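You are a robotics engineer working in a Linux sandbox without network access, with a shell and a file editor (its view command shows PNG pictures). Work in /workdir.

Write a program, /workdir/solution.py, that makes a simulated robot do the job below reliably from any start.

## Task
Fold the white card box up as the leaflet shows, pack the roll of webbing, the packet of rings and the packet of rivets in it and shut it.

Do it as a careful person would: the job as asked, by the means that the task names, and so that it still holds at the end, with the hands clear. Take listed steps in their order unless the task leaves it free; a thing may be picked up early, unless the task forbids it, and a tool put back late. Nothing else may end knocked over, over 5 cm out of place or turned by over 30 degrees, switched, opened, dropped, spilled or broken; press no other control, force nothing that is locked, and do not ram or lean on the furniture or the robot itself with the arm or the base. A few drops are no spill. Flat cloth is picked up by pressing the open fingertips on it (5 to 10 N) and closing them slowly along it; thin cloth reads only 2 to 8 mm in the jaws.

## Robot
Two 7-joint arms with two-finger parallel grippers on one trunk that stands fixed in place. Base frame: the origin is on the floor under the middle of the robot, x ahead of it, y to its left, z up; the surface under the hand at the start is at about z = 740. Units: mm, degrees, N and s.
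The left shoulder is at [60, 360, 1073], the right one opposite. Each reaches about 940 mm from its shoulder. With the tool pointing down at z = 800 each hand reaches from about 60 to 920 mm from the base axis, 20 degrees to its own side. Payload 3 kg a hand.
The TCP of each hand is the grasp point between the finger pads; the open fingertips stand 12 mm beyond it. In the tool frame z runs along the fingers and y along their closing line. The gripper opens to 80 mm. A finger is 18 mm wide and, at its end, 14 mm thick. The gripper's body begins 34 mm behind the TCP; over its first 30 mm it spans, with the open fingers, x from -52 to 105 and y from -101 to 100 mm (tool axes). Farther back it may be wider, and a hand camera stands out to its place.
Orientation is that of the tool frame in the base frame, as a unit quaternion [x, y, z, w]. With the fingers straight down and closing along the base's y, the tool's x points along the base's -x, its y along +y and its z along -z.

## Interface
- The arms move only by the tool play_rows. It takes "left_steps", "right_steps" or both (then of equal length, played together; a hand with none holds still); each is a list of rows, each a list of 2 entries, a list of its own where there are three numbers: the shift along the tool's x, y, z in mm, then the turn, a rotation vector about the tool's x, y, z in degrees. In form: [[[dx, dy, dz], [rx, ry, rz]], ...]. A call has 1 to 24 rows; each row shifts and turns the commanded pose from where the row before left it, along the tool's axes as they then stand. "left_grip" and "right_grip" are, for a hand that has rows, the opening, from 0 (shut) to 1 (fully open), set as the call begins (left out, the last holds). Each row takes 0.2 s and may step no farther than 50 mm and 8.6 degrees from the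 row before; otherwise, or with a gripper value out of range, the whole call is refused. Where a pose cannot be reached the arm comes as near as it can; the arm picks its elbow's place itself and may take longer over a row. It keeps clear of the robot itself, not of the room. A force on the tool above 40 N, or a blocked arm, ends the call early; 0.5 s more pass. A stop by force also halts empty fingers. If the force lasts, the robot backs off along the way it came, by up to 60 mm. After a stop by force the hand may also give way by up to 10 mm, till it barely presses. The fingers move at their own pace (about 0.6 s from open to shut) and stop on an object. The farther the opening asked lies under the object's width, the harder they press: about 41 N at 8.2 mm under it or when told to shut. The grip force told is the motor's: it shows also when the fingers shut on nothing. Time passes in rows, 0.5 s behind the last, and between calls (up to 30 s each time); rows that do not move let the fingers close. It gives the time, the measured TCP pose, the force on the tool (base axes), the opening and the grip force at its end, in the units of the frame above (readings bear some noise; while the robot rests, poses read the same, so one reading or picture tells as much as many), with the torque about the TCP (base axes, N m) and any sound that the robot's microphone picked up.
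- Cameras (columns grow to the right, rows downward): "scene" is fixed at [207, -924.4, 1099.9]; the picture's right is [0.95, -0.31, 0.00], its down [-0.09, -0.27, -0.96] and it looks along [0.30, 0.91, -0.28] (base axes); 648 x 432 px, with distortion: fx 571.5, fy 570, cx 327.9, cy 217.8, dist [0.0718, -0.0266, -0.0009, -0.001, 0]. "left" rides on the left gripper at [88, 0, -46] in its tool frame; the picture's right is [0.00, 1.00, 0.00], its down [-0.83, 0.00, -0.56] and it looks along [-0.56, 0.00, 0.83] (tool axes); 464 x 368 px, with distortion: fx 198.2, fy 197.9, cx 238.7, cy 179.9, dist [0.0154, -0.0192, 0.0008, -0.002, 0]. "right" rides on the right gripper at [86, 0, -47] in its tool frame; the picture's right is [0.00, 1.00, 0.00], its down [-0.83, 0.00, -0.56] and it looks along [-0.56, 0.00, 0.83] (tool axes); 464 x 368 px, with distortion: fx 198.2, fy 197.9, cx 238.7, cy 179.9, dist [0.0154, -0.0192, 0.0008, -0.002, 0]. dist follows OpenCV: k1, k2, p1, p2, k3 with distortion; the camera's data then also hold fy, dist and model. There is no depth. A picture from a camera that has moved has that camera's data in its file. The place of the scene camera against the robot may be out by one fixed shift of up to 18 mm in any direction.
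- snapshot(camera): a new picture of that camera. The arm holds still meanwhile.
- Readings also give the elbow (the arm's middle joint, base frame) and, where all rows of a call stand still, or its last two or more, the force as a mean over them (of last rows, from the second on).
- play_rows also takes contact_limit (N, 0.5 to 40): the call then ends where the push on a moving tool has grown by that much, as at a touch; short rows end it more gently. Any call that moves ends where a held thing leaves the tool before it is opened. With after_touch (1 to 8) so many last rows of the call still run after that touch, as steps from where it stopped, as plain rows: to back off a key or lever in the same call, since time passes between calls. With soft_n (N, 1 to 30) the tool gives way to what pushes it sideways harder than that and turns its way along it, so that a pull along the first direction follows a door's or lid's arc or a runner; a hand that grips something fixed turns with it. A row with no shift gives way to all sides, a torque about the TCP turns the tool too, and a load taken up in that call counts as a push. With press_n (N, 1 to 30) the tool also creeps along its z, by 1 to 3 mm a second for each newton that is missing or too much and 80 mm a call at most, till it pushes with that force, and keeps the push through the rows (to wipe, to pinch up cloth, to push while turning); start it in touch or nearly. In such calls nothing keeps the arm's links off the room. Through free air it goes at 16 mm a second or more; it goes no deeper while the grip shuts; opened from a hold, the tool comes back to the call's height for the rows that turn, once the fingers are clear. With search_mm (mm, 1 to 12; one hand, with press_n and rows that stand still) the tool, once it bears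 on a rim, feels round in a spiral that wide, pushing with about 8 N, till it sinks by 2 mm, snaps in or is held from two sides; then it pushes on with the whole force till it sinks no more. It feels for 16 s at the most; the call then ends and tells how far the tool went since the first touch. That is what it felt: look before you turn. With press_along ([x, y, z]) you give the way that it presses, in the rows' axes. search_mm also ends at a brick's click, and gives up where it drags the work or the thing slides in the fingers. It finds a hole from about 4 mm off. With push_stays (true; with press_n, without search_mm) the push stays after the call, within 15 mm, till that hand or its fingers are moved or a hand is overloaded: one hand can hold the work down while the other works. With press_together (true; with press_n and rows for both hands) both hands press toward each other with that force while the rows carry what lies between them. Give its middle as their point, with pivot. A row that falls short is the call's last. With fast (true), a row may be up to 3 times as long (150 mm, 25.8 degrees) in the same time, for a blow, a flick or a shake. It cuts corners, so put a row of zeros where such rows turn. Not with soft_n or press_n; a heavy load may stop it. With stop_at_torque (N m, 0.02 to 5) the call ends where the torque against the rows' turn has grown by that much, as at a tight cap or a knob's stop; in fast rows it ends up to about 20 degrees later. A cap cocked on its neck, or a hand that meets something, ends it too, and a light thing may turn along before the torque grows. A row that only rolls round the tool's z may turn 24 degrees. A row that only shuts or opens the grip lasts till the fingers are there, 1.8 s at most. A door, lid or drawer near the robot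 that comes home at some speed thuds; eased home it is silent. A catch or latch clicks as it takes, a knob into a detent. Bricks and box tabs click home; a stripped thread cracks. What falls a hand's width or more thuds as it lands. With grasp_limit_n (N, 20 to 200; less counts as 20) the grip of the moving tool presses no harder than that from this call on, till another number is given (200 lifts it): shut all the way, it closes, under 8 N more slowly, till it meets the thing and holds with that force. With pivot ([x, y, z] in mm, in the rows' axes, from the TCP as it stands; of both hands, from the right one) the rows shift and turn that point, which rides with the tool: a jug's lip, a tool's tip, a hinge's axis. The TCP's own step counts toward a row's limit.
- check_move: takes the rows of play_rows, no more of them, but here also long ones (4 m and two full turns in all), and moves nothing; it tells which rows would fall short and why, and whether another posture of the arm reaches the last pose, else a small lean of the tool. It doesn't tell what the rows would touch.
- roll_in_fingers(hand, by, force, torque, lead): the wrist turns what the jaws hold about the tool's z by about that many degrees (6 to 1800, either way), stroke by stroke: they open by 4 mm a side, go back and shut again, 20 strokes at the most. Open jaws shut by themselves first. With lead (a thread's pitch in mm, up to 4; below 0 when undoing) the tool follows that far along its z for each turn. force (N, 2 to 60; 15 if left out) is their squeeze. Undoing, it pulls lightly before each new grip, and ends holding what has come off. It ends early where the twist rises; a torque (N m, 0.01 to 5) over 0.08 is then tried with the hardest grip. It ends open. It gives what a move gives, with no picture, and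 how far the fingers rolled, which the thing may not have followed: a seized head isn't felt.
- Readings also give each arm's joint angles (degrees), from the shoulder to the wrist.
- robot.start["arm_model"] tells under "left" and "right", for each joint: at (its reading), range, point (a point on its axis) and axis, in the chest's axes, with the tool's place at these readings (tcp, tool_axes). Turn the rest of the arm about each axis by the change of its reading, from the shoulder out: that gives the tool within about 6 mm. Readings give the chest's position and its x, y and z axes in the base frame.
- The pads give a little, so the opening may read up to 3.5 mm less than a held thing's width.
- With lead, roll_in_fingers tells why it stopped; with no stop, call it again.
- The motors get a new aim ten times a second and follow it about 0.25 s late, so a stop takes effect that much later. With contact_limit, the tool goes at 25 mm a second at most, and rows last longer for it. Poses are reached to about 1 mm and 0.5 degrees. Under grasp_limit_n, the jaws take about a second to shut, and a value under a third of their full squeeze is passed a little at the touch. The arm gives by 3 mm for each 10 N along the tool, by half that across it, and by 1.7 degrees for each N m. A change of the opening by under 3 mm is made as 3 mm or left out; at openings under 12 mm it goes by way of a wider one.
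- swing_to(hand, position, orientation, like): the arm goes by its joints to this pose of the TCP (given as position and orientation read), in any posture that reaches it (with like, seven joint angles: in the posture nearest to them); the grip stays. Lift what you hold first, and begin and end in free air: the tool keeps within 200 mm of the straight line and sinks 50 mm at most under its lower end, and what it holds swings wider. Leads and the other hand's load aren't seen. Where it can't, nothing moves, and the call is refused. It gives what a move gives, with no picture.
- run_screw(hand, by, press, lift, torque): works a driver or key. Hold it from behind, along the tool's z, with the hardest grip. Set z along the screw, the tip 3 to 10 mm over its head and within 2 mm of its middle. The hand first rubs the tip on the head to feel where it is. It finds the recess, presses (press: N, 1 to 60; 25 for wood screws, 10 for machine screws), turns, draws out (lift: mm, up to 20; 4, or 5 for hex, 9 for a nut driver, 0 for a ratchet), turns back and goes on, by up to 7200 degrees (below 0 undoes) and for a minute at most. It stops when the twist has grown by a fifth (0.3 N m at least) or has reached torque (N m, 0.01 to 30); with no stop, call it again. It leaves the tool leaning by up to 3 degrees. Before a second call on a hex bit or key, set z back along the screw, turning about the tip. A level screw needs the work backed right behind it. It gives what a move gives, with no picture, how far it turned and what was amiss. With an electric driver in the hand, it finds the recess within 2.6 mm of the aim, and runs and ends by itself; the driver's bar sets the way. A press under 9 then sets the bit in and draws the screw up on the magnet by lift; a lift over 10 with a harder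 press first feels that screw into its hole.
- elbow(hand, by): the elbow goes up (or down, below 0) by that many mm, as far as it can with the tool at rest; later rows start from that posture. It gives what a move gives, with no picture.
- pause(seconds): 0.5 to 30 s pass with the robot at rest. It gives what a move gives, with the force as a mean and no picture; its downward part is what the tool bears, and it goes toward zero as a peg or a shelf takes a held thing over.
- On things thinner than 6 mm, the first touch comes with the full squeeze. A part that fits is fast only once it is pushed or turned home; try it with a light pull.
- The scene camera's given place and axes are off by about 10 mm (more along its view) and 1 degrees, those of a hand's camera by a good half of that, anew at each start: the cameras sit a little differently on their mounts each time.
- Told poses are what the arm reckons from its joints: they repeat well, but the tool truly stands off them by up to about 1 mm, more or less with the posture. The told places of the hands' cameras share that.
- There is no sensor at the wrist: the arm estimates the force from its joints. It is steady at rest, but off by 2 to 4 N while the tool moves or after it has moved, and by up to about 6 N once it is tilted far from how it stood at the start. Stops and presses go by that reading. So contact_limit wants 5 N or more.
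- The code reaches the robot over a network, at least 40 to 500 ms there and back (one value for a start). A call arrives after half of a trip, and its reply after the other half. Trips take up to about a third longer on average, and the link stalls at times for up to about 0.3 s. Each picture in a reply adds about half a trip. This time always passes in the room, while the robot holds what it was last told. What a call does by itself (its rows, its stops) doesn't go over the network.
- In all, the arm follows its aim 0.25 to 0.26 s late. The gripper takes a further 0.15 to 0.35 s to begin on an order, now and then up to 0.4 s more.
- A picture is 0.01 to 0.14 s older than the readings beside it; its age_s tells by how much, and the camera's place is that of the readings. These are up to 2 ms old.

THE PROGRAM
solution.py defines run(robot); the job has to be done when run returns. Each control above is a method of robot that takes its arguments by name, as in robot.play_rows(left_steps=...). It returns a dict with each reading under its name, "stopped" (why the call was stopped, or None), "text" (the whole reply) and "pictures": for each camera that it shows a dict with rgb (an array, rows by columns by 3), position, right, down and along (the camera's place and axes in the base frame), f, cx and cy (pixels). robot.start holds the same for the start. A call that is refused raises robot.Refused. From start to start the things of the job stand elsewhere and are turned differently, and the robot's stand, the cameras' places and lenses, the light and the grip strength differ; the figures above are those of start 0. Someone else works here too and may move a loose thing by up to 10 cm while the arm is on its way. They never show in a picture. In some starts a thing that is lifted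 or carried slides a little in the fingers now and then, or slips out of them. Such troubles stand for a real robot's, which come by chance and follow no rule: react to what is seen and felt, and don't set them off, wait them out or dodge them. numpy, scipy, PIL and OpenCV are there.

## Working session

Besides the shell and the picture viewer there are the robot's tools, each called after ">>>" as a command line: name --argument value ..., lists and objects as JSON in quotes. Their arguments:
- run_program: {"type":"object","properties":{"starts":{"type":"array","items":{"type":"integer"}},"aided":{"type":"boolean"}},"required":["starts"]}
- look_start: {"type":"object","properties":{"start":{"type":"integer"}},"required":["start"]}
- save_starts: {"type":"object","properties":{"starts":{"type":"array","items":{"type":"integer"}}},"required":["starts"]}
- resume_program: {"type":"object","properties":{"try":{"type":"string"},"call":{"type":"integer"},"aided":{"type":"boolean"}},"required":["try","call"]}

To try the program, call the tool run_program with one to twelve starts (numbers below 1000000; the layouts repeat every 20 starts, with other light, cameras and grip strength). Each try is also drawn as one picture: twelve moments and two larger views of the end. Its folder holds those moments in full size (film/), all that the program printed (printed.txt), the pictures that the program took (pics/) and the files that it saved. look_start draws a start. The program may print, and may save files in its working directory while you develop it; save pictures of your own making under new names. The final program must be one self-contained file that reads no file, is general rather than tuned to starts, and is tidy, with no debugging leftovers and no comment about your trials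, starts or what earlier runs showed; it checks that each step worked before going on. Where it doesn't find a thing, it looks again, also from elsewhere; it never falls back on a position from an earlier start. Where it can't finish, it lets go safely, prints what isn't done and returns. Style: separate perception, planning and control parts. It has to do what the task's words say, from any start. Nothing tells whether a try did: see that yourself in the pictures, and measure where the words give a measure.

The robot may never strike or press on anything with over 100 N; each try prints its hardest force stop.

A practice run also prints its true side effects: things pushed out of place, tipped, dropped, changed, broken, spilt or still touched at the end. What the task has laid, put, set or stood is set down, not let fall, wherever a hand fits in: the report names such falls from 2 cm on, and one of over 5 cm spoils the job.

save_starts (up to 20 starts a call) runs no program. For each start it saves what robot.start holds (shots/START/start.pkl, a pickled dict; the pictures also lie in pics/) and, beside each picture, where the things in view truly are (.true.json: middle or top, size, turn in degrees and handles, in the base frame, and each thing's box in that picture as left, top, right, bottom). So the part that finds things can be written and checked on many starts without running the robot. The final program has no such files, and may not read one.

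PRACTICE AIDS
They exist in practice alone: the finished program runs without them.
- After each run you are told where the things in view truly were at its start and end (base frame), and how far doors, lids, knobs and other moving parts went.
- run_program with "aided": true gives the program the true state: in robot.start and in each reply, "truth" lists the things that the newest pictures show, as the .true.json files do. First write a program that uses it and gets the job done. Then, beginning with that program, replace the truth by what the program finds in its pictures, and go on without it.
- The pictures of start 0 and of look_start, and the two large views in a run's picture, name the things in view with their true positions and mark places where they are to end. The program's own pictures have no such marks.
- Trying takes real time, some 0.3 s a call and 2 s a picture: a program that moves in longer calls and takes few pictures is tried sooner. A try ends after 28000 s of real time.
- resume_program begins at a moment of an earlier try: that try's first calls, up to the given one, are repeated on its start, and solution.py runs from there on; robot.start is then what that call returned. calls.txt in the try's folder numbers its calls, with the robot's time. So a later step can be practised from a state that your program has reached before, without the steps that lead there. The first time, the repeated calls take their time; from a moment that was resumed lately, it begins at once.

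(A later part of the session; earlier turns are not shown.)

```bash
cd /workdir; cat src/a_base.py src/b_model.py
```

```text
"""Fold a card mailer box, pack three things in it and shut it.

Everything is reckoned in the work frame: the base frame with z counted from the table, mirrored
when needed so that the lid lies on the side of the hand called LEFT.  A hand's pose is the vector
[x, y, z, turn, lean_x, lean_y]: the TCP, the bearing of the tool's x (the camera's side) and the
lean of the hand's back.  Units are mm, degrees and N.
"""
import re
from contextlib import contextmanager
from dataclasses import dataclass, field, replace

import cv2
import numpy as np
from scipy import ndimage
from scipy.optimize import least_squares
from scipy.spatial.transform import Rotation

# ======================================================================================
# Geometry
# ======================================================================================

LEFT, RIGHT = "left", "right"
HANDS = (LEFT, RIGHT)
TABLE_Z = 740.0
TIP, PALM = np.array([0.0, 0.0, 12.0]), np.array([0.0, 0.0, -34.0])
FINGER_WIDTH, FINGER_THICKNESS, WIDE_OPEN = 18.0, 14.0, 80.0
SHOULDER = {LEFT: np.array([60.0, 360.0]), RIGHT: np.array([60.0, -360.0])}
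SHOULDER_HEIGHT, WRIST_BEHIND_TCP = 333.0, 207.0
LEAST_TURN = {LEFT: -80.0, RIGHT: 80.0}


def sin(degrees):
    return np.sin(np.radians(degrees))


def cos(degrees):
    return np.cos(np.radians(degrees))


def heading(degrees):
    return np.array([cos(degrees), sin(degrees)])


def bearing(vector):
    return np.degrees(np.arctan2(vector[1], vector[0]))


def unit(vector):
    return np.asarray(vector, float) / np.linalg.norm(vector)


def wrap(degrees, period=360.0):
    return (degrees + period / 2) % period - period / 2


def rotation(vector):
    return Rotation.from_rotvec(np.radians(vector)).as_matrix()


def attitude(pose):
    """The tool's axes, as columns, at a pose."""
    turn, lean_x, lean_y = pose[3:]
    return rotation([-lean_y, lean_x, 0]) @ rotation([0, 0, turn - 180]) @ np.diag([-1.0, 1, -1])


def tool_point(pose, point=TIP):
    return pose[:3] + attitude(pose) @ point


def shifted(pose, shift):
    return pose + np.r_[shift, 0, 0, 0]


def at_height(pose, z):
    return np.r_[pose[:2], z, pose[3:]]


def leant(pose, lean):
    """The pose leant farther, about the fingertips."""
    turned = pose + np.r_[0, 0, 0, 0, lean]
    return shifted(turned, tool_point(pose) - tool_point(turned))


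def densify(ways, mm, degrees):
    """Cut ways of equal length, each beginning where its hand stands, into short steps that keep pace."""
    moments = np.swapaxes(ways, 0, 1)
    poses = []
    for start, step in zip(moments, np.diff(moments, axis=0)):
        size = max(np.linalg.norm(step[:, :3], axis=1).max() / mm, 1.05 * np.linalg.norm(step[:, 3:], axis=1).max() / degrees)
        count = max(1, int(np.ceil(size - 1e-6)))
        poses += [start + step * k / count for k in range(1, count + 1)]
    return np.swapaxes(poses, 0, 1)


def other(hand):
    return LEFT if hand == RIGHT else RIGHT


def turn_for(hand, direction):
    """The wrist turn that gives this bearing within the hand's range."""
    return LEAST_TURN[hand] + (direction - LEAST_TURN[hand]) % 360


@dataclass(frozen=True)
class Frame:
    """A place on or over the table and a turn about the vertical."""
    x: float = 0.0
    y: float = 0.0
    yaw: float = 0.0
    z: float = 0.0

    @property
    def origin(self):
        return np.array([self.x, self.y, self.z])

    @property
    def axes(self):
        return rotation([0, 0, self.yaw])

    def to_work(self, points):
        points = np.asarray(points, float)
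        n = points.shape[-1]
        return points @ self.axes[:n, :n].T + self.origin[:n]

    def to_local(self, points):
        points = np.asarray(points, float)
        n = points.shape[-1]
        return (points - self.origin[:n]) @ self.axes[:n, :n]

    def distance(self, frame):
        return np.linalg.norm(self.origin - frame.origin)

    def carry(self, inner):
        """A frame that is given within this one, in work coordinates."""
        x, y, z = self.to_work(inner.origin)
        return Frame(x, y, self.yaw + inner.yaw, z)

    def pose(self, place, turn, lean=(0, 0), point=TIP):
        """The hand's pose that puts a point of the tool at a place, all given in this frame."""
        pose = np.r_[0, 0, 0, turn + self.yaw, self.axes[:2, :2] @ np.asarray(lean, float)]
        pose[:3] = self.to_work(place) - attitude(pose) @ np.asarray(point, float)
        return pose


class Trouble(Exception):
    """A step did not go as planned; it may be tried again after a new look."""


class GiveUp(Exception):
    """The job cannot be finished."""


# ======================================================================================
# The box and the things to pack
# ======================================================================================
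# The box's own frame has its origin under the middle of the base and y toward the lid; +x is the
# side far from the robot.  A crease's angle is 0 while flat and 90 in the finished box.  The base's
# own angle tells how far the box is tipped up about the back wall's crease.

CARD = 2.8
FAR, NEAR = 1, -1
WALL_DEPTH, RIM_DEPTH, INNER_DEPTH, LID_DEPTH, TUCK_DEPTH = 51.0, 7.0, 50.0, 163.0, 42.5
SIDE_HINGE, EAR_HINGE, WING_HINGE = 91.5, 83.2, 87.0
FRONT_HINGE, BACK_HINGE = -86.6, 86.6
RIM_HINGE = FRONT_HINGE - WALL_DEPTH
INNER_HINGE = RIM_HINGE - RIM_DEPTH
LID_HINGE = BACK_HINGE + WALL_DEPTH
FLAP_HINGE = LID_HINGE + LID_DEPTH
WALL_TOP, DOUBLE_WALL = 54.0, 9.5
FRONT_CREASES, LID_CREASES, ROCKER = ("front wall", "rim", "inner wall"), ("back wall", "lid"), ("base", "back wall")
SHUT = {"back wall": 88.0, "lid": 92.0, "flap": 88.0}


def part(sign, name):
    return ("far " if sign == FAR else "near ") + name


@dataclass(frozen=True)
class Panel:
    parent: str
    hinge: tuple
    axis: tuple
    outline: list


def cut_pattern():
    def whole(half):
        return half + [(-x, y) for x, y in reversed(half)]

    def strip(parent, hinge, end, root_width, end_width):
        return Panel(parent, (0, hinge), (np.sign(end - hinge), 0), whole([(root_width, hinge), (end_width, end)]))

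    panels = {
        "base": strip("", BACK_HINGE, FRONT_HINGE, SIDE_HINGE, SIDE_HINGE),
        "front wall": strip("base", FRONT_HINGE, RIM_HINGE, 93, 93),
        "rim": strip("front wall", RIM_HINGE, INNER_HINGE, 90, 90),
        "inner wall": strip("rim", INNER_HINGE, INNER_HINGE - INNER_DEPTH, 88.3, 85.8),
        "back wall": strip("base", BACK_HINGE, LID_HINGE, 92, 92),
        "lid": strip("back wall", LID_HINGE, FLAP_HINGE, WING_HINGE, WING_HINGE),
        "flap": strip("lid", FLAP_HINGE, FLAP_HINGE + TUCK_DEPTH, 81.5, 70.2),
    }
    for sign in (FAR, NEAR):
        side = part(sign, "side")
        for name, parent, hinge, axis, outline in (
            ("side", "base", (sign * SIDE_HINGE, 0), (0, -sign),
             [(SIDE_HINGE, -83.2), (142.6, -83.2), (142.6, 83.2), (SIDE_HINGE, 83.2)]),
            ("front ear", side, (0, -EAR_HINGE), (-1, 0),
             [(94, -144.3), (131, -144.3), (140.6, -124.6), (140.6, -83.2), (94, -83.2)]),
            ("back ear", side, (0, EAR_HINGE), (1, 0),
             [(94, 83.2), (140.6, 83.2), (140.6, 120.4), (131, 140.6), (94, 140.6)]),
            ("wing", "lid", (sign * WING_HINGE, 0), (0, -sign),
             [(87, 143.4), (104, 150), (118, 167.4), (129.6, 191.4), (129.6, 276.4), (87, 293.4)]),
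            ("tab", "inner wall", (0, 0), (1, 0), [(33, -197.5), (67, -197.5), (67, -194.6), (33, -194.6)]),
        ):
            panels[part(sign, name)] = Panel(parent, hinge, axis, [(sign * x, y) for x, y in outline])
    return panels


PANELS = cut_pattern()


@dataclass(frozen=True)
class Box:
    """Where the box lies and how far each crease is folded."""
    frame: Frame
    angles: dict = field(default_factory=dict)

    def angle(self, name):
        return self.angles.get(name, 0.0)

    def bent(self, angles):
        return Box(self.frame, {**self.angles, **angles})

    @property
    def loose(self):
        """The angles at which the tray or the lid hangs in the air, and which any touch may change a little."""
        return [name for name in ROCKER if self.angle(name) > 5]

    def placements(self):
        """For each panel the turn and shift that take flat-card points into the work frame."""
        placed = {"": (self.frame.axes, self.frame.origin)}
        for name, panel in PANELS.items():
            turn, shift = placed[panel.parent]
            if self.angle(name):
                fold = rotation(np.r_[panel.axis, 0] * self.angle(name))
                hinge = np.r_[panel.hinge, CARD / 2]
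                turn, shift = turn @ fold, turn @ (hinge - fold @ hinge) + shift
            placed[name] = turn, shift
        return placed

    def slabs(self):
        """For each panel the corners of its two faces."""
        placed = self.placements()
        return {name: np.array([[(x, y, z) for x, y in panel.outline] for z in (0, CARD)]) @ placed[name][0].T
                + placed[name][1] for name, panel in PANELS.items()}


@dataclass(frozen=True)
class Goods:
    """A thing to pack: its size, its colour against the table's wood and its berth in the box."""
    name: str
    length: float
    width: float
    height: float
    round: bool
    hue: tuple
    berth: Frame

    @property
    def radius(self):
        return np.linalg.norm(self.corners()[:, :2], axis=1).max()

    def corners(self):
        if self.round:
            ring = [(self.length / 2 * cos(a), self.width / 2 * sin(a)) for a in range(0, 360, 15)]
        else:
            ring = [(a * self.length / 2, b * self.width / 2) for a, b in ((1, 1), (-1, 1), (-1, -1), (1, -1))]
        return np.array([(x, y, z) for z in (0, self.height) for x, y in ring])


GOODS = (
    Goods("roll of webbing", 52, 52, 20, True, (0.65, 0.26), Frame(-40, -9)),
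    Goods("packet of rings", 80, 46, 20, False, (-0.6, 0.0), Frame(0, 52)),
    Goods("packet of rivets", 62, 40, 20, False, (0.08, -0.83), Frame(38, -22)),
)
```

```bash
cd /workdir; cat src/c_percept.py
```

```text
# ======================================================================================
# Perception
# ======================================================================================

USUAL_WOOD = np.array([0.23, -0.33, 4.7])
CARD_HUE = np.array([-0.2, 0.3])
SHADOW = -0.45


class View:
    """A hand camera's picture, freed of lens distortion, with the camera placed in the work frame.

    `mount` holds the camera's shift (mm) and turn (degrees) against its told place, in its own
    axes, and how far bright things bloom in its pictures (pixels).
    """

    def __init__(self, picture, hand_pose, gap, mirror, mount):
        flip = np.array([1.0, mirror, 1.0])
        self.told_place = (np.asarray(picture["position"]) - [0, 0, TABLE_Z]) * flip
        self.told_axes = np.array([picture[k] for k in ("right", "down", "along")]).T * flip[:, None]
        self.mount = mount
        self.hand_pose = hand_pose
        self.focus = np.array([picture["f"], picture.get("fy", picture["f"])])
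        self.centre = np.array([picture["cx"], picture["cy"]])
        lens = np.array([[self.focus[0], 0, self.centre[0]], [0, self.focus[1], self.centre[1]], [0, 0, 1]])
        self.shape = picture["rgb"].shape[:2]
        maps = cv2.initUndistortRectifyMap(lens, np.asarray(picture.get("dist", np.zeros(5)), float), None, lens,
                                           self.shape[::-1], cv2.CV_32FC1)
        self.rgb = cv2.remap(picture["rgb"].astype(np.float32), *maps, cv2.INTER_CUBIC).clip(0, 255)
        inside = cv2.remap(np.ones(self.shape, np.uint8), *maps, cv2.INTER_NEAREST)
        inside = cv2.erode(inside, np.ones((7, 7), np.uint8), borderValue=0)
        self.usable = (inside > 0) & ~self._own_hand(hand_pose, gap)
        self._colours()

    def _own_hand(self, pose, gap):
        half = gap / 2
        pieces = [[(x, s * y, z) for x in (-10, 10) for y, z in ((half - 2, 13), (half + 15, 13), (half - 2, -34), (half + 29, -34))]
                  for s in (-1, 1)]
        pieces.append([(x, y, -34) for x in (-30, 33) for y in (-100, 100)])
        mask = np.zeros(self.shape, np.uint8)
        for piece in pieces:
            pixels = self.project(pose[:3] + np.array(piece) @ attitude(pose).T)
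            cv2.fillConvexPoly(mask, cv2.convexHull(pixels.round().astype(np.int32)), 1)
        return cv2.dilate(mask, np.ones((31, 31), np.uint8)) > 0

    def _colours(self):
        """Hue and brightness against the table's wood, which takes out the camera's colour cast."""
        red, green, blue = np.log(cv2.GaussianBlur(self.rgb, (0, 0), 0.7) + 4).transpose(2, 0, 1)
        colour = np.dstack([red - green, blue - green, green])
        woody = self.usable & (abs(colour[..., 0] - 0.25) < 0.15) & (abs(colour[..., 1] + 0.38) < 0.17) & (green > 3.8)
        colour -= np.median(colour[woody], axis=0) if woody.sum() > 1000 else USUAL_WOOD
        self.hue, self.light = colour[..., :2], colour[..., 2]
        toward_card = self.hue @ CARD_HUE / (CARD_HUE @ CARD_HUE)
        off_line = np.linalg.norm(self.hue - toward_card.clip(0, 1.3)[..., None] * CARD_HUE, axis=2)
        self.card = toward_card.clip(0, 1) * (off_line < 0.15) * (self.light > SHADOW)
        self.wood = (np.linalg.norm(self.hue / [0.09, 0.14], axis=2) < 1) & (self.light > -0.9)

    def mirror(self):
        self.told_place = self.told_place * [1, -1, 1]
        self.told_axes = self.told_axes * [[1], [-1], [1]]

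    def camera(self, mount=None):
        mount = self.mount if mount is None else mount
        return self.told_place + self.told_axes @ mount[:3], self.told_axes @ rotation(mount[3:6])

    def project(self, points, mount=None):
        place, axes = self.camera(mount)
        local = (np.asarray(points, float) - place) @ axes
        return local[..., :2] / np.maximum(local[..., 2:], 5.0) * self.focus + self.centre

    def rays(self, pixels):
        return np.c_[(np.asarray(pixels, float) - self.centre) / self.focus, np.ones(len(pixels))] @ self.camera()[1].T

    def on_plane(self, pixels, z):
        place, rays = self.camera()[0], self.rays(pixels)
        return place + rays * ((z - place[2]) / np.minimum(rays[:, 2], -0.05))[:, None]

    def cover(self, slabs):
        """Which pixels the given convex slabs hide."""
        mask = np.zeros(self.shape, np.uint8)
        for corners in slabs:
            pixels = self.project(corners.reshape(-1, 3)).clip(-2e4, 2e4)
            cv2.fillConvexPoly(mask, cv2.convexHull((pixels * 16).round().astype(np.int32)), 1, shift=4)
        return mask


def sample(image, pixels, order=1):
    return ndimage.map_coordinates(image, [pixels[..., 1], pixels[..., 0]], order=order,
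                                   output=np.float32 if order else None)


def edge_points(outline, spacing=5.0):
    """Points along the edges of a panel's two faces, and the edges' directions there."""
    points, tangents = [], []
    corners = np.array(outline, float)
    for a, b in zip(corners, np.roll(corners, -1, axis=0)):
        length = np.linalg.norm(b - a)
        for along in np.arange(3.0, length - 2.0, spacing):
            for z in (0.0, CARD):
                points.append([*(a + (b - a) * along / length), z])
                tangents.append([*(b - a) / length, 0.0])
    return np.array(points), np.array(tangents)


EDGES = {name: edge_points(panel.outline) for name, panel in PANELS.items()}
EDGE_PANEL = np.concatenate([[name] * len(points) for name, (points, _) in EDGES.items()])


def bounding_planes(name):
    """The outward normals and offsets of a flat panel's surfaces, and which are white: cut edges are brown."""
    corners = np.array(PANELS[name].outline, float)
    middles = (corners + np.roll(corners, -1, axis=0)) / 2
    normals = np.array([unit(side[::-1] * [1, -1]) for side in middles - corners])
    normals *= np.sign(((middles - corners.mean(axis=0)) * normals).sum(axis=1))[:, None]
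    creased = [any(cv2.pointPolygonTest(np.float32(panel.outline), tuple(middle), True) > -0.3
                   for neighbour, panel in PANELS.items() if neighbour != name and "tab" not in neighbour) for middle in middles]
    return (np.vstack([np.c_[normals, np.zeros(len(normals))], [0, 0, -1], [0, 0, 1]]),
            np.r_[(middles * normals).sum(axis=1), 0, CARD], np.array(creased + [True, True]))


PLANES = {name: bounding_planes(name) for name in PANELS}


def shows_white(view, box, pixels):
    """Whether the rays through these pixels meet a white surface of the box first."""
    place, rays, placed = view.camera()[0], view.rays(pixels), box.placements()
    nearest, white = np.full(len(rays), np.inf), np.zeros(len(rays), bool)
    for name, (normals, offsets, colours) in PLANES.items():
        turn, shift = placed[name]
        normals = normals @ turn.T
        slope = normals @ rays.T + 1e-12
        reach = (offsets + normals @ (shift - place))[:, None] / slope
        entries = np.where(slope < 0, reach, -np.inf)
        entry = entries.max(axis=0)
        hit = (entry < np.where(slope > 0, reach, np.inf).min(axis=0)) & (entry < nearest)
        nearest[hit], white[hit] = entry[hit], colours[entries[:, hit].argmax(axis=0)]
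    return white


def placed_edges(box):
    placed = box.placements()
    points = np.vstack([EDGES[name][0] @ placed[name][0].T + placed[name][1] for name in PANELS])
    tangents = np.vstack([EDGES[name][1] @ placed[name][0].T for name in PANELS])
    return points, tangents


@dataclass
class Matches:
    """Points of the box's outline in a view, and where the picture has that outline."""
    view: View
    index: np.ndarray
    normals: np.ndarray
    found: np.ndarray
    expected: int

    def errors(self, points, mount):
        return ((self.view.project(points[self.index], mount) - self.found) * self.normals).sum(axis=1) + mount[6]


def match_outline(view, box, reach, panels=PANELS):
    """Look, within `reach` pixels, for the places where the white of these panels should end."""
    index = np.flatnonzero(np.isin(EDGE_PANEL, list(panels)))
    points, tangents = (values[index] for values in placed_edges(box))
    pixels = view.project(points)
    along = view.project(points + tangents) - pixels
    size = np.linalg.norm(along, axis=1)
    normals = along[:, ::-1] * [1, -1] / np.maximum(size, 1e-6)[:, None]
    white = np.array([shows_white(view, box, pixels + distance * normals) for distance in (-2.2, -1.2, -0.3, 0.3, 1.2, 2.2)])
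    backward = white[3]
    normals[backward] *= -1
    white[:, backward] = white[::-1, backward]
    keep = white[:3].all(axis=0) & ~white[3:5].any(axis=0) & (size > 0.15)
    for distance in (-reach, reach):
        keep &= sample(view.usable, pixels + distance * normals, 0)
    index, pixels, normals = index[keep], pixels[keep], normals[keep]

    steps = np.arange(-reach - 1.0, reach + 1.01, 0.5)
    profile = sample(view.rgb[..., 2], pixels[:, None] + steps[:, None] * normals[:, None])
    drop = profile[:, :-3] - profile[:, 3:]
    best = drop[:, 1:-1].argmax(axis=1) + 1
    rows = np.arange(len(index))
    before, peak, after = (drop[rows, best + k] for k in (-1, 0, 1))
    offset = steps[best] + 0.75 + 0.25 * (after - before) / np.maximum(2 * peak - before - after, 1e-3)
    good = (peak > 0.14 * profile[rows, best]) & (peak >= before) & (peak >= after)
    good &= sample(view.card, pixels + (offset - 2.5)[:, None] * normals) > 0.4
    found = pixels + offset[:, None] * normals
    lit = sample(view.light, pixels - 2.5 * normals) > SHADOW
    return Matches(view, index[good], normals[good], found[good], int((lit | good).sum()))


def fit_box(views, box, creases=(), panels=PANELS, mounts=(), reaches=(6, 3, 2)):
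    """Fit the box's place, the named creases and the given camera mounts to its outline.

    The mounts are changed in place.  Gives the box and the share of its outline that agrees.
    """
    def unpack(values):
        fitted = Box(Frame(*values[:3]), {**box.angles, **dict(zip(creases, values[3:]))})
        return fitted, {id(m): v for m, v in zip(mounts, values[3 + len(creases):].reshape(-1, 7))}

    def errors(values):
        fitted, trial = unpack(values)
        points = placed_edges(fitted)[0]
        return np.concatenate([m.errors(points, trial.get(id(m.view.mount), m.view.mount)) for m in matches])

    values = np.r_[box.frame.x, box.frame.y, box.frame.yaw, [box.angle(c) for c in creases], np.ravel(mounts)]
    prior = np.r_[values[:3 + len(creases)], np.zeros(7 * len(mounts))]
    spread = np.r_[20, 20, 10, [10] * len(creases), [6, 6, 6, 0.6, 0.6, 0.6, 0.3] * len(mounts)]
    for reach in reaches:
        matches = [match_outline(view, unpack(values)[0], reach, panels) for view in views]
        if sum(len(m.index) for m in matches) < 20:
            return box, 0.0

        def cost(trial, scale=reach / 4):
            error = errors(trial)
            return np.r_[np.sign(error) * scale * np.sqrt(np.log1p((error / scale) ** 2)), (trial - prior) / spread]

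        values = least_squares(cost, values, x_scale=spread, max_nfev=12).x
        for mount in mounts:
            mount[:] = unpack(values)[1][id(mount)]
    return unpack(values)[0], float((abs(errors(values)) < 1.0).sum() / sum(m.expected for m in matches))


class TableMap:
    """The table from above in square cells: where card, bare wood and other things were seen."""
    CELL = 4.0
    LOW, HIGH = np.array([60.0, -800.0]), np.array([1160.0, 800.0])

    def __init__(self, views):
        xs, ys = (np.arange(a, b, self.CELL) for a, b in zip(self.LOW, self.HIGH))
        self.points = np.stack(np.meshgrid(xs, ys, [0.0], indexing="ij"), axis=-1)[:, :, 0]
        seen, card = np.zeros((2, len(xs), len(ys)), np.float32)
        self.wood = np.zeros(seen.shape, bool)
        for view in views:
            pixels = view.project(self.points)
            usable = sample(view.usable, pixels, 0)
            seen += usable
            card += usable * sample(view.card, pixels)
            self.wood |= usable & sample(view.wood, pixels, 0)
        self.seen = seen > 0
        self.card = card / np.maximum(seen, 1)

    def cells(self, points):
        """Columns and rows, as OpenCV counts them, of points on the table."""
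        return ((np.asarray(points)[..., :2] - self.LOW) / self.CELL)[..., ::-1]

    def footprint(self, bodies):
        mask = np.zeros(self.wood.shape, np.uint8)
        for corners in bodies:
            cells = self.cells(np.reshape(corners, (-1, np.shape(corners)[-1])))
            cv2.fillConvexPoly(mask, cv2.convexHull((cells * 16).round().astype(np.int32)), 1, shift=4)
        return mask > 0


def find_box(views, angles=None, yaws=range(0, 360, 4)):
    """Search the whole table for the box; its place is then good to about a centimetre."""
    table = TableMap(views)
    half = 90
    evidence = np.pad((table.card - 0.5) * table.seen, half).astype(np.float32)
    best = (-np.inf, None)
    for yaw in yaws:
        shape = np.zeros((2 * half + 1, 2 * half + 1), np.uint8)
        for corners in Box(Frame(0, 0, yaw), angles or {}).slabs().values():
            cells = corners.reshape(-1, 3)[:, 1::-1] / table.CELL + half
            cv2.fillConvexPoly(shape, cv2.convexHull(cells.round().astype(np.int32)), 1)
        rim = cv2.dilate(shape, np.ones((9, 9), np.uint8)) - shape
        score = cv2.matchTemplate(evidence, (shape / shape.sum() - rim / rim.sum()).astype(np.float32), cv2.TM_CCORR)
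        cell = np.unravel_index(score.argmax(), score.shape)
        best = max(best, (score[cell], Frame(*table.points[cell][:2], wrap(yaw))), key=lambda pair: pair[0])
    return Box(best[1], angles or {}) if best[0] > 0.5 else None


def family(names):
    """The named panels and all that hang on them."""
    found = list(names)
    for name, panel in PANELS.items():
        if panel.parent in found and name not in found:
            found.append(name)
    return found


def best_guess(view, box, guesses):
    """The box with that set of crease angles which best explains both the white area and the cut edges."""
    evidence = (view.card - 0.5) * view.usable

    def score(bent):
        edges = match_outline(view, bent, 2, family(guesses[0]))
        return (evidence * view.cover(bent.slabs().values())).sum() + 3 * len(edges.index) - edges.expected

    return max((box.bent(guess) for guess in guesses), key=score)


def track_box(view, box, unknowns):
    """The box, followed from where it was last known, or None.  Each unknown lists guesses at some creases' angles."""
    changed = list({name: None for guesses in unknowns for name in guesses[0]})
    steady = [name for name in PANELS if name not in family(changed)]
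    if not steady:
        return track_box(view, best_guess(view, box, unknowns[0]), ())
    loose = [name for name in box.loose if name not in changed]
    fitted, agreed = fit_box([view], box, loose, steady, reaches=(10, 5, 3))
    if agreed < 0.5:
        found = find_box([view], box.angles, box.frame.yaw + np.arange(-48, 49, 4))
        if found:
            fitted, agreed = fit_box([view], found, loose, steady, reaches=(14, 8, 5, 3))
    note('track', round(agreed, 2))
    if agreed < 0.5:
        return None
    for guesses in unknowns:
        fitted = best_guess(view, fitted, guesses)
    return fit_box([view], fitted, changed + loose, reaches=(4, 2))[0]


def fit_shut(view, box):
    """The box as it lies, if the view shows it with its lid down; shutting may have pushed it forward."""
    shut = box.bent(SHUT)
    nearest, _ = max((fit_box([view], replace(shut, frame=shut.frame.carry(Frame(0, shift))), reaches=(4, 2))
                      for shift in range(-20, 6, 5)), key=lambda fit: fit[1])
    fitted, agreed = fit_box([view], nearest, creases=LID_CREASES, reaches=(3, 2))
    note('fit_shut', agreed, [round(fitted.angle(k), 1) for k in LID_CREASES])
    return fitted if agreed > 0.6 and sum(map(fitted.angle, LID_CREASES)) > 177 else None


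@dataclass(frozen=True)
class Sighting:
    """One of the goods as it lies: `goods` has the size it shows that way up."""
    goods: Goods
    frame: Frame
    misfit: float

    def corners(self):
        return self.frame.to_work(self.goods.corners())


def ways_up(goods):
    on_edge = replace(goods, width=goods.height, height=goods.width, round=False)
    return (goods, on_edge) if goods.round else (goods, on_edge, replace(on_edge, length=goods.width, height=goods.length))


def colour_masks(view, goods):
    """The pixels of the thing's colour, and these with the ones that glare has washed out."""
    hue = np.array(goods.hue)
    strength = view.hue @ hue / (hue @ hue)
    off_hue = np.linalg.norm(view.hue - strength[..., None] * hue, axis=2)
    greenish = hue[0] < 0
    lit = view.light > (-1.0 if greenish else -1.8)
    colour = lit & (strength > (0.55 if greenish else 0.3)) & (off_hue < 0.3)
    across = CARD_HUE[::-1] * [1, -1]
    return [colour, colour | (lit & (view.hue @ across / (hue @ across) > 0.15))]


def rides_along(goods, before, after):
    """Whether the thing between the fingers has kept its place in the picture while the hand moved."""
    near = before.cover([before.hand_pose[:3] + goods.corners() * [1.6, 1.6, 3] - [0, 0, 40]]) > 0
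    first, second = (colour_masks(view, goods)[0] & near for view in (before, after))
    note('rides', round((first & second).sum() / max(1, (first | second).sum()), 2), first.sum())
    return (first & second).sum() > 0.72 * max(200, (first | second).sum())


def coloured_patches(view, goods):
    """Whole patches of the thing's colour, with the white label on them."""
    masks = colour_masks(view, goods)
    colour = masks[0]
    if not goods.round:
        _, labels, stats, _ = cv2.connectedComponentsWithStats((view.card > 0.45).astype(np.uint8), connectivity=4)
        label_size = 1.4 * goods.length * view.focus[0] / (view.camera()[0][2] - goods.height)
        masks[0] = colour | (stats[:, 2:4].max(axis=1) < label_size)[labels]
    border = cv2.dilate((~view.usable).astype(np.uint8), np.ones((3, 3), np.uint8)) > 0
    for mask in masks:
        mask = cv2.morphologyEx((mask & view.usable).astype(np.uint8), cv2.MORPH_CLOSE, np.ones((5, 5), np.uint8))
        _, labels, stats, _ = cv2.connectedComponentsWithStats(mask)
        for label in np.flatnonzero((stats[:, 4] > 60) & (stats[:, 4] < 25000)):
            patch = labels == label
            if (patch & border).sum() <= 3 and colour[patch].mean() > 0.06:
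                yield patch


def find_goods(view, goods, floor=0.0):
    """The patch of the thing's colour that has its shape, or None."""
    directions = np.array([(cos(a), sin(a)) for a in range(0, 360, 10)])
    best = None
    for patch in coloured_patches(view, goods):
        hull = cv2.convexHull(np.argwhere(patch)[:, ::-1].astype(np.float32))[:, 0]
        outline = view.on_plane(hull, floor + goods.height)[:, :2]
        if not 0.6 * goods.length < np.linalg.norm(np.ptp(outline, axis=0)) < 3 * goods.length:
            continue
        reach = (hull @ directions.T).max(axis=0)
        scale = np.linalg.norm(view.camera()[0] - np.r_[outline.mean(axis=0), floor]) / view.focus[0]
        for rank, shape in enumerate(ways_up(goods)):
            def errors(values):
                corners = Frame(*values[:3]).to_work(shape.corners()) + [0, 0, floor]
                return np.r_[(view.project(corners) @ directions.T).max(axis=0) + values[3] - reach, values[3]]

            for yaw in (0,) if shape.round else (0, 60, 120):
                fit = least_squares(errors, [*outline.mean(axis=0), yaw, 0], loss="soft_l1", max_nfev=20)
                misfit = np.sqrt(np.mean(fit.fun ** 2)) * scale + (0.8 if rank else 0.0)
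                if misfit < 1.5 + scale and (best is None or misfit < best.misfit):
                    best = Sighting(shape, Frame(*fit.x[:3]), misfit)
    return best
```

```bash
cd /workdir; sed -n 1,330p src/d_plan.py
```

```text
# ======================================================================================
# Planning: where to work
# ======================================================================================

TRAVEL_HEIGHT, TIPPED_HEADROOM, LID_HEADROOM = 110.0, 205.0, 260.0
VIEW_HEIGHT, CLOSE_VIEW_HEIGHT = 250.0, 140.0
SURVEY_XS = (430, 630, 330, 530)
WORK_Y, WORK_YAW = -105.0, -10.0
LEAST_REACH, EASY_REACH, MOST_REACH = 285.0, 350.0, 790.0


def rectangle(x, y):
    return np.array([(x[0], y[0]), (x[1], y[0]), (x[1], y[1]), (x[0], y[1])], float)


# In the box's frame: where card or fingers come down to the table, and where the hands' bodies pass.
FINGER_ZONE = (rectangle((-180, 180), (-170, 300)), rectangle((-95, 95), (-205, 350)), rectangle((-22, 22), (-300, 385)))
HAND_ZONE = (rectangle((-250, 175), (-200, 330)), rectangle((-110, 110), (-350, 450)))
NEAR_SIDE_ZONE = rectangle((-260, 150), (-140, 140))
BLANK_OUTLINE = np.vstack([panel.outline for panel in PANELS.values()])


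def rim_points(polygon, spacing=12.0):
    return np.vstack([np.linspace(a, b, int(np.linalg.norm(b - a) / spacing) + 2)
                      for a, b in zip(polygon, np.roll(polygon, -1, axis=0))])


class Site:
    """The free room on the table, from the first pictures: whatever is not wood, blank or goods is in the way."""

    def __init__(self, views, box, sightings):
        self.map = TableMap(views)
        wood = ndimage.binary_opening(self.map.wood, np.ones((3, 3)))
        labels, _ = ndimage.label(ndimage.binary_dilation(wood, iterations=3))
        wood &= labels == np.bincount(labels[wood]).argmax()
        seen = self.map.points[wood][:, :2]
        table = self.map.footprint([np.vstack([seen, seen + [600, 0]])])
        movable = self.grown([c for c in box.slabs().values()], 12) | self.grown([s.corners() for s in sightings], 28)
        clutter = ndimage.binary_erosion(table, iterations=3, border_value=1) & ~self.map.wood & ~movable
        clutter = ndimage.binary_opening(clutter, np.ones((3, 3)))
        self._room = self.signed_distance(clutter)
        self._support = -self.signed_distance(table)

    def signed_distance(self, mask):
        if not mask.any():
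            return np.full(mask.shape, 1e3)
        return self.map.CELL * (ndimage.distance_transform_edt(~mask) - ndimage.distance_transform_edt(mask))

    def grown(self, bodies, margin):
        return self.signed_distance(self.map.footprint(bodies)) < margin

    def _value(self, image, points):
        cells = self.map.cells(points)
        return ndimage.map_coordinates(image, [cells[..., 1], cells[..., 0]], order=1, mode="nearest")

    def room(self, points):
        """Distance to the nearest thing that must stay where it is."""
        return self._value(self._room, points)

    def support(self, points):
        """Distance in from the table's edge."""
        return self._value(self._support, points)

    def distance_to(self, bodies, points):
        return self._value(self.signed_distance(self.map.footprint(bodies)), points)


def reach(hand, frame, spot):
    return np.linalg.norm(frame.to_work(spot) - SHOULDER[hand])


@dataclass(frozen=True, eq=False)
class Station:
    """What a kind of work asks of the box's place: more room for the hands, and spots that one of them must reach."""
    zones: tuple
    spots: tuple


FAR_TRAY_WORK = Station((rectangle((0, 252), (-90, 90)), rectangle((0, 205), (-200, 200))), ((LEFT, (120, 80)), (RIGHT, (0, -205))))
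FAR_WING_WORK = Station((rectangle((0, 240), (190, 275)),), ((RIGHT, (152, 242)),))
NEAR_WORK = Station((), ((LEFT, (-150, 245)), (RIGHT, (-137, -66)), (RIGHT, (0, -250)), (RIGHT, (100, 221))))


def choose_stations(site):
    """For each kind of work a place with the base on the table, room for the hands and an easy reach; one for all if it will do."""
    body = rectangle((-SIDE_HINGE, SIDE_HINGE), (FRONT_HINGE, FLAP_HINGE))
    frames = [Frame(x, WORK_Y + dy, WORK_YAW + turn) for x in range(340, 720, 5) for dy in (15, 0, -15, -60, -90, -120)
              for turn in (-5, 0, 5)]

    def best(station, favourite):
        hands = np.vstack([rim_points(zone) for zone in HAND_ZONE + station.zones])

        def cost(frame):
            room = site.room(frame.to_work(hands)).min()
            support = site.support(frame.to_work(body)).min()
            reaches = np.array([reach(hand, frame, spot) for hand, spot in station.spots])
            strain = (0.3 * (EASY_REACH - reaches).clip(0) + (LEAST_REACH - reaches).clip(0) + 5 * (reaches - MOST_REACH).clip(0)).sum()
            return (max(0, 12 - room) ** 2 + 0.5 * max(0, 30 - room) + 0.2 * max(0, 20 - support) ** 2 + 0.3 * max(0, 70 - support)
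                    + strain + 0.1 * abs(frame.x - 480) + 0.5 * abs(frame.y - WORK_Y) + 3 * abs(frame.yaw - WORK_YAW)
                    - 25 * (frame == favourite))

        return min(frames, key=cost)

    near = best(NEAR_WORK, None)
    return {NEAR_WORK: near, FAR_TRAY_WORK: best(FAR_TRAY_WORK, near), FAR_WING_WORK: best(FAR_WING_WORK, near)}


def first_crease(frame):
    """The near side, with the hands' parts chosen so that the arms do not cross."""
    return NEAR_SIDE.swapped() if frame.yaw > 0 else NEAR_SIDE


def choose_first_place(site, start):
    """The nearest place at which both hands can fold the blank's near side without turning it."""
    crease = first_crease(start)

    def cost(frame):
        room = min(site.room(frame.to_work(rim_points(NEAR_SIDE_ZONE))).min(), site.room(frame.to_work(BLANK_OUTLINE)).min() + 10)
        support = site.support(frame.to_work([(-135, -15), (-135, 15)])).min()
        cramp = LEAST_REACH + 15 - reach(crease.hand, frame, (-165, 50 * outward(crease.hand)))
        shortfall = max(0, 15 - room) + max(0, -support) + max(0, cramp) + max(0, abs(frame.y) - 115) + max(0, frame.x - 700)
        return 5 * shortfall + abs(start.to_local(frame.origin)).sum()

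    return min((start.carry(Frame(dx, dy)) for dx in range(-100, 101, 10) for dy in range(-250, 251, 10)), key=cost)


def plan_slide(site, start, goal):
    """The blank's places on the way to the goal, bowed toward the robot where it would brush something."""
    def way(bow):
        return [Frame(start.x + t * (goal.x - start.x) - bow * sin(180 * t), start.y + t * (goal.y - start.y),
                      start.yaw + t * (goal.yaw - start.yaw)) for t in np.linspace(0, 1, 9)]

    def room(frames):
        return min(site.room(frame.to_work(BLANK_OUTLINE)).min() for frame in frames[1:])

    return max((way(bow) for bow in (0, 15, 30, 45)), key=lambda frames: min(room(frames), 15))


def needed_ground(frames, stations):
    """What must be free of loose things for moving the blank along these places and for folding it."""
    return ([frame.to_work(BLANK_OUTLINE) for frame in frames] + [frames[-1].to_work(rectangle((-180, 0), (-70, 70)))]
            + [place.to_work(zone) for place in stations for zone in FINGER_ZONE])


def in_the_way(site, sighting, ground):
    return site.distance_to(ground, rim_points(sighting.corners()[:, :2])).min() < 8


def hand_for(place):
    return LEFT if place.y > 0 else RIGHT


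def choose_parking(site, sighting, ground, neighbours):
    """The nearest spot that is out of the way and leaves room for the hand."""
    spots = site.map.points[::2, ::2].reshape(-1, 3)
    radius = sighting.goods.radius
    reaches = np.array([np.linalg.norm(spots[:, :2] - SHOULDER[hand], axis=1) for hand in HANDS])
    shortfall = (np.maximum(0, radius + 25 - site.distance_to(ground, spots))
                 + np.maximum(0, radius + 45 - site.distance_to(neighbours, spots))
                 + np.maximum(0, 125 - site.room(spots)) * 0.5 + np.maximum(0, radius + 25 - site.room(spots))
                 + np.maximum(0, radius + 15 - site.support(spots))
                 + np.maximum(0, reaches[HANDS.index(hand_for(sighting.frame))] - 680)
                 + np.maximum(0, EASY_REACH - reaches.min(axis=0)) * 0.5 + np.maximum(0, 290 - spots[:, 0]))
    return spots[np.argmin(20 * shortfall + np.linalg.norm(spots - sighting.frame.origin, axis=1))]


def within_walls(box, place):
    return bool((abs(box.frame.to_local(place[:2])) < [SIDE_HINGE, BACK_HINGE]).all())


def well_packed(box, sighting):
    """Whether the thing lies in the box, under the lid's height and clear of where the flap and the wings go."""
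    x, y, z = box.frame.to_local(sighting.corners()).T
    return abs(x).max() < 82 and y.min() > -69 and y.max() < 86 and z.max() < 47


# ======================================================================================
# Planning: poses and paths of the hands
# ======================================================================================

def outward(hand):
    return 1 if hand == LEFT else -1


def uncramped(hand, pose):
    """The pose, leant away from the shoulder about the fingertips where the elbow would have to fold too far."""
    wrist = tool_point(pose, np.array([0, 0, -WRIST_BEHIND_TCP]))
    away = wrist[:2] - SHOULDER[hand]
    span = np.interp(pose[2], [25, 120], [208, 240])
    lack = 95 + np.sqrt(max(0, span ** 2 - (wrist[2] - SHOULDER_HEIGHT) ** 2)) - np.linalg.norm(away)
    return leant(pose, np.degrees(max(0, lack) / (WRIST_BEHIND_TCP + TIP[2])) * unit(away))


def view_pose(place, turn, height, lean=18.0):
    """The pose whose camera stands over a place and looks nearly straight down."""
    direction = heading(turn)
    return Frame().pose(np.r_[np.asarray(place)[:2] - 72 * direction, height], turn, -lean * direction)


def rest_pose(hand):
    return Frame().pose([480, 360 * outward(hand), 200], 180)


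def pressing(hand, pose, depth):
    """The aim that presses down from a pose with some 2.4 N for each millimetre of depth.

    The arm gives aslant, along the line to its shoulder; aiming the same way keeps the tips from skidding.
    """
    return shifted(pose, depth * np.r_[0.28 * unit(SHOULDER[hand] - pose[:2]), -1])


@dataclass(frozen=True)
class Prop:
    """Fingertips that hold the card down, in the box's frame; `edge` is the line across the tips that bears."""
    place: tuple
    turn: float
    lean: tuple = (0, 0)
    gap: float = 70.0
    edge: float = 0.0
    level: float = CARD
    depth: float = 7.5
    brace: tuple = (0, 0)
    elbow_drop: float = 0.0

    def over(self, frame, height):
        return frame.pose([*self.place, self.level + height], self.turn, self.lean, TIP + [self.edge, 0, 0])

    def aim(self, hand, frame):
        return pressing(hand, shifted(self.over(frame, 0.2), frame.axes @ [*self.brace, 0]), self.depth)


@dataclass(frozen=True)
class Push:
    """The open fingers' sides push the flat blank by an edge, along the one of its axes on which the goal lies farther."""
    start: Frame
    goal: Frame

    @property
    def shift(self):
        x, y, _ = self.start.to_local(self.goal.origin)
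        return np.array([x, 0.0] if abs(x) > abs(y) else [0.0, y])

    @property
    def contact(self):
        """The middle between the fingers as they meet the edge, in the box's frame."""
        direction = unit(self.shift)
        edge = BLANK_OUTLINE[np.argmin(BLANK_OUTLINE @ direction)] @ direction
        return (edge - FINGER_WIDTH / 2) * direction + [0, 30 * abs(direction[0])]

    @property
    def hand(self):
        return hand_for(self.start.carry(Frame(*(self.contact + self.shift / 2))))

    def places(self):
        return [self.start.carry(Frame(*(t * self.shift))) for t in np.linspace(0, 1, 5)]

    def pose(self, along, z):
        turn = 180 if self.shift[0] else 180 - 90 * outward(self.hand)
        return self.start.pose([*(self.contact + along * unit(self.shift)), z], turn)

    def fingers(self):
        """The ground on which they come down."""
        pose = self.pose(-10, 0)
        return Frame(*pose[:2], pose[3]).to_work(rectangle((-12, 12), (-60, 60)))


def wall_grip(hand, frame):
    """The fingers astride the near side wall."""
    return frame.pose([-SIDE_HINGE - 1, 0, 28], 180 - 90 * outward(hand))


def grasp_height(goods):
    """How far over its underside the fingertips take a thing; the palm has to stay over its top."""
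    return max(9.0, goods.height - 34)


def finger_spots(frame, goods, opening):
    """Outlines of the two fingers beside a thing that is held across its width."""
    return [frame.to_work(rectangle((-10, 10), (s * opening / 2, s * (opening / 2 + 20)))) for s in (-1, 1)]


def plan_grasp(site, hand, sighting, obstacles):
    """The wrist's turn for taking a thing across its width with the fingers clear of its neighbours."""
    opening = min(WIDE_OPEN, sighting.goods.width + 24)
    yaws = range(0, 360, 15) if sighting.goods.round else (sighting.frame.yaw, sighting.frame.yaw + 180)

    def cost(turn):
        frame = replace(sighting.frame, yaw=turn)
        fingers = np.vstack(finger_spots(frame, sighting.goods, opening))
        body = frame.to_work([(0, -101), (0, 101), (105, 0)])
        return (10 * max(0, 8 - min(site.distance_to(obstacles, fingers).min(), site.room(fingers).min()))
                + max(0, 10 - site.room(body).min()) + 0.1 * abs(turn - 180 + 30 * outward(hand)))

    return min((turn_for(hand, yaw) for yaw in yaws), key=cost), opening


def plan_carry(site, start, goal, obstacles, radius):
    """The way from over one pose to over another: low above the bare table, high above things, and on the robot's side."""
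    corner = (start + goal) / 2
    corner[0] = min(start[0], goal[0])
    way = densify([[start, corner, goal]], 15, 8)[0]
    near = np.minimum(site.distance_to(obstacles, way), site.room(way)) < radius + 12
    lifts = ndimage.maximum_filter1d(np.where(near, WALL_TOP + 12, 15), 3)
    return [shifted(pose, [0, 0, lift]) for pose, lift in zip([start, *way], [lifts[0], *lifts])]


# ======================================================================================
# Planning: the folds
# ======================================================================================
# Card springs back to some 0.6 of the angle that it was bent to, so each crease is bent far over.

@dataclass(frozen=True)
class Crease:
    """How a flat panel is raised: bent to `peak`, it has to stay at `least` or more.

    `hinge` lies in the box's frame, with x out over the panel.
    """
    name: str
    hand: str
    hinge: Frame
    depth: float
    holder: Prop
    bite_turn: float = -90.0
    bite_to: float = 57.0
    stroke_at: float = 0.0
    stroke_lean: float = 0.0
    peak: float = 0.0
    dwell: float = 0.0
```

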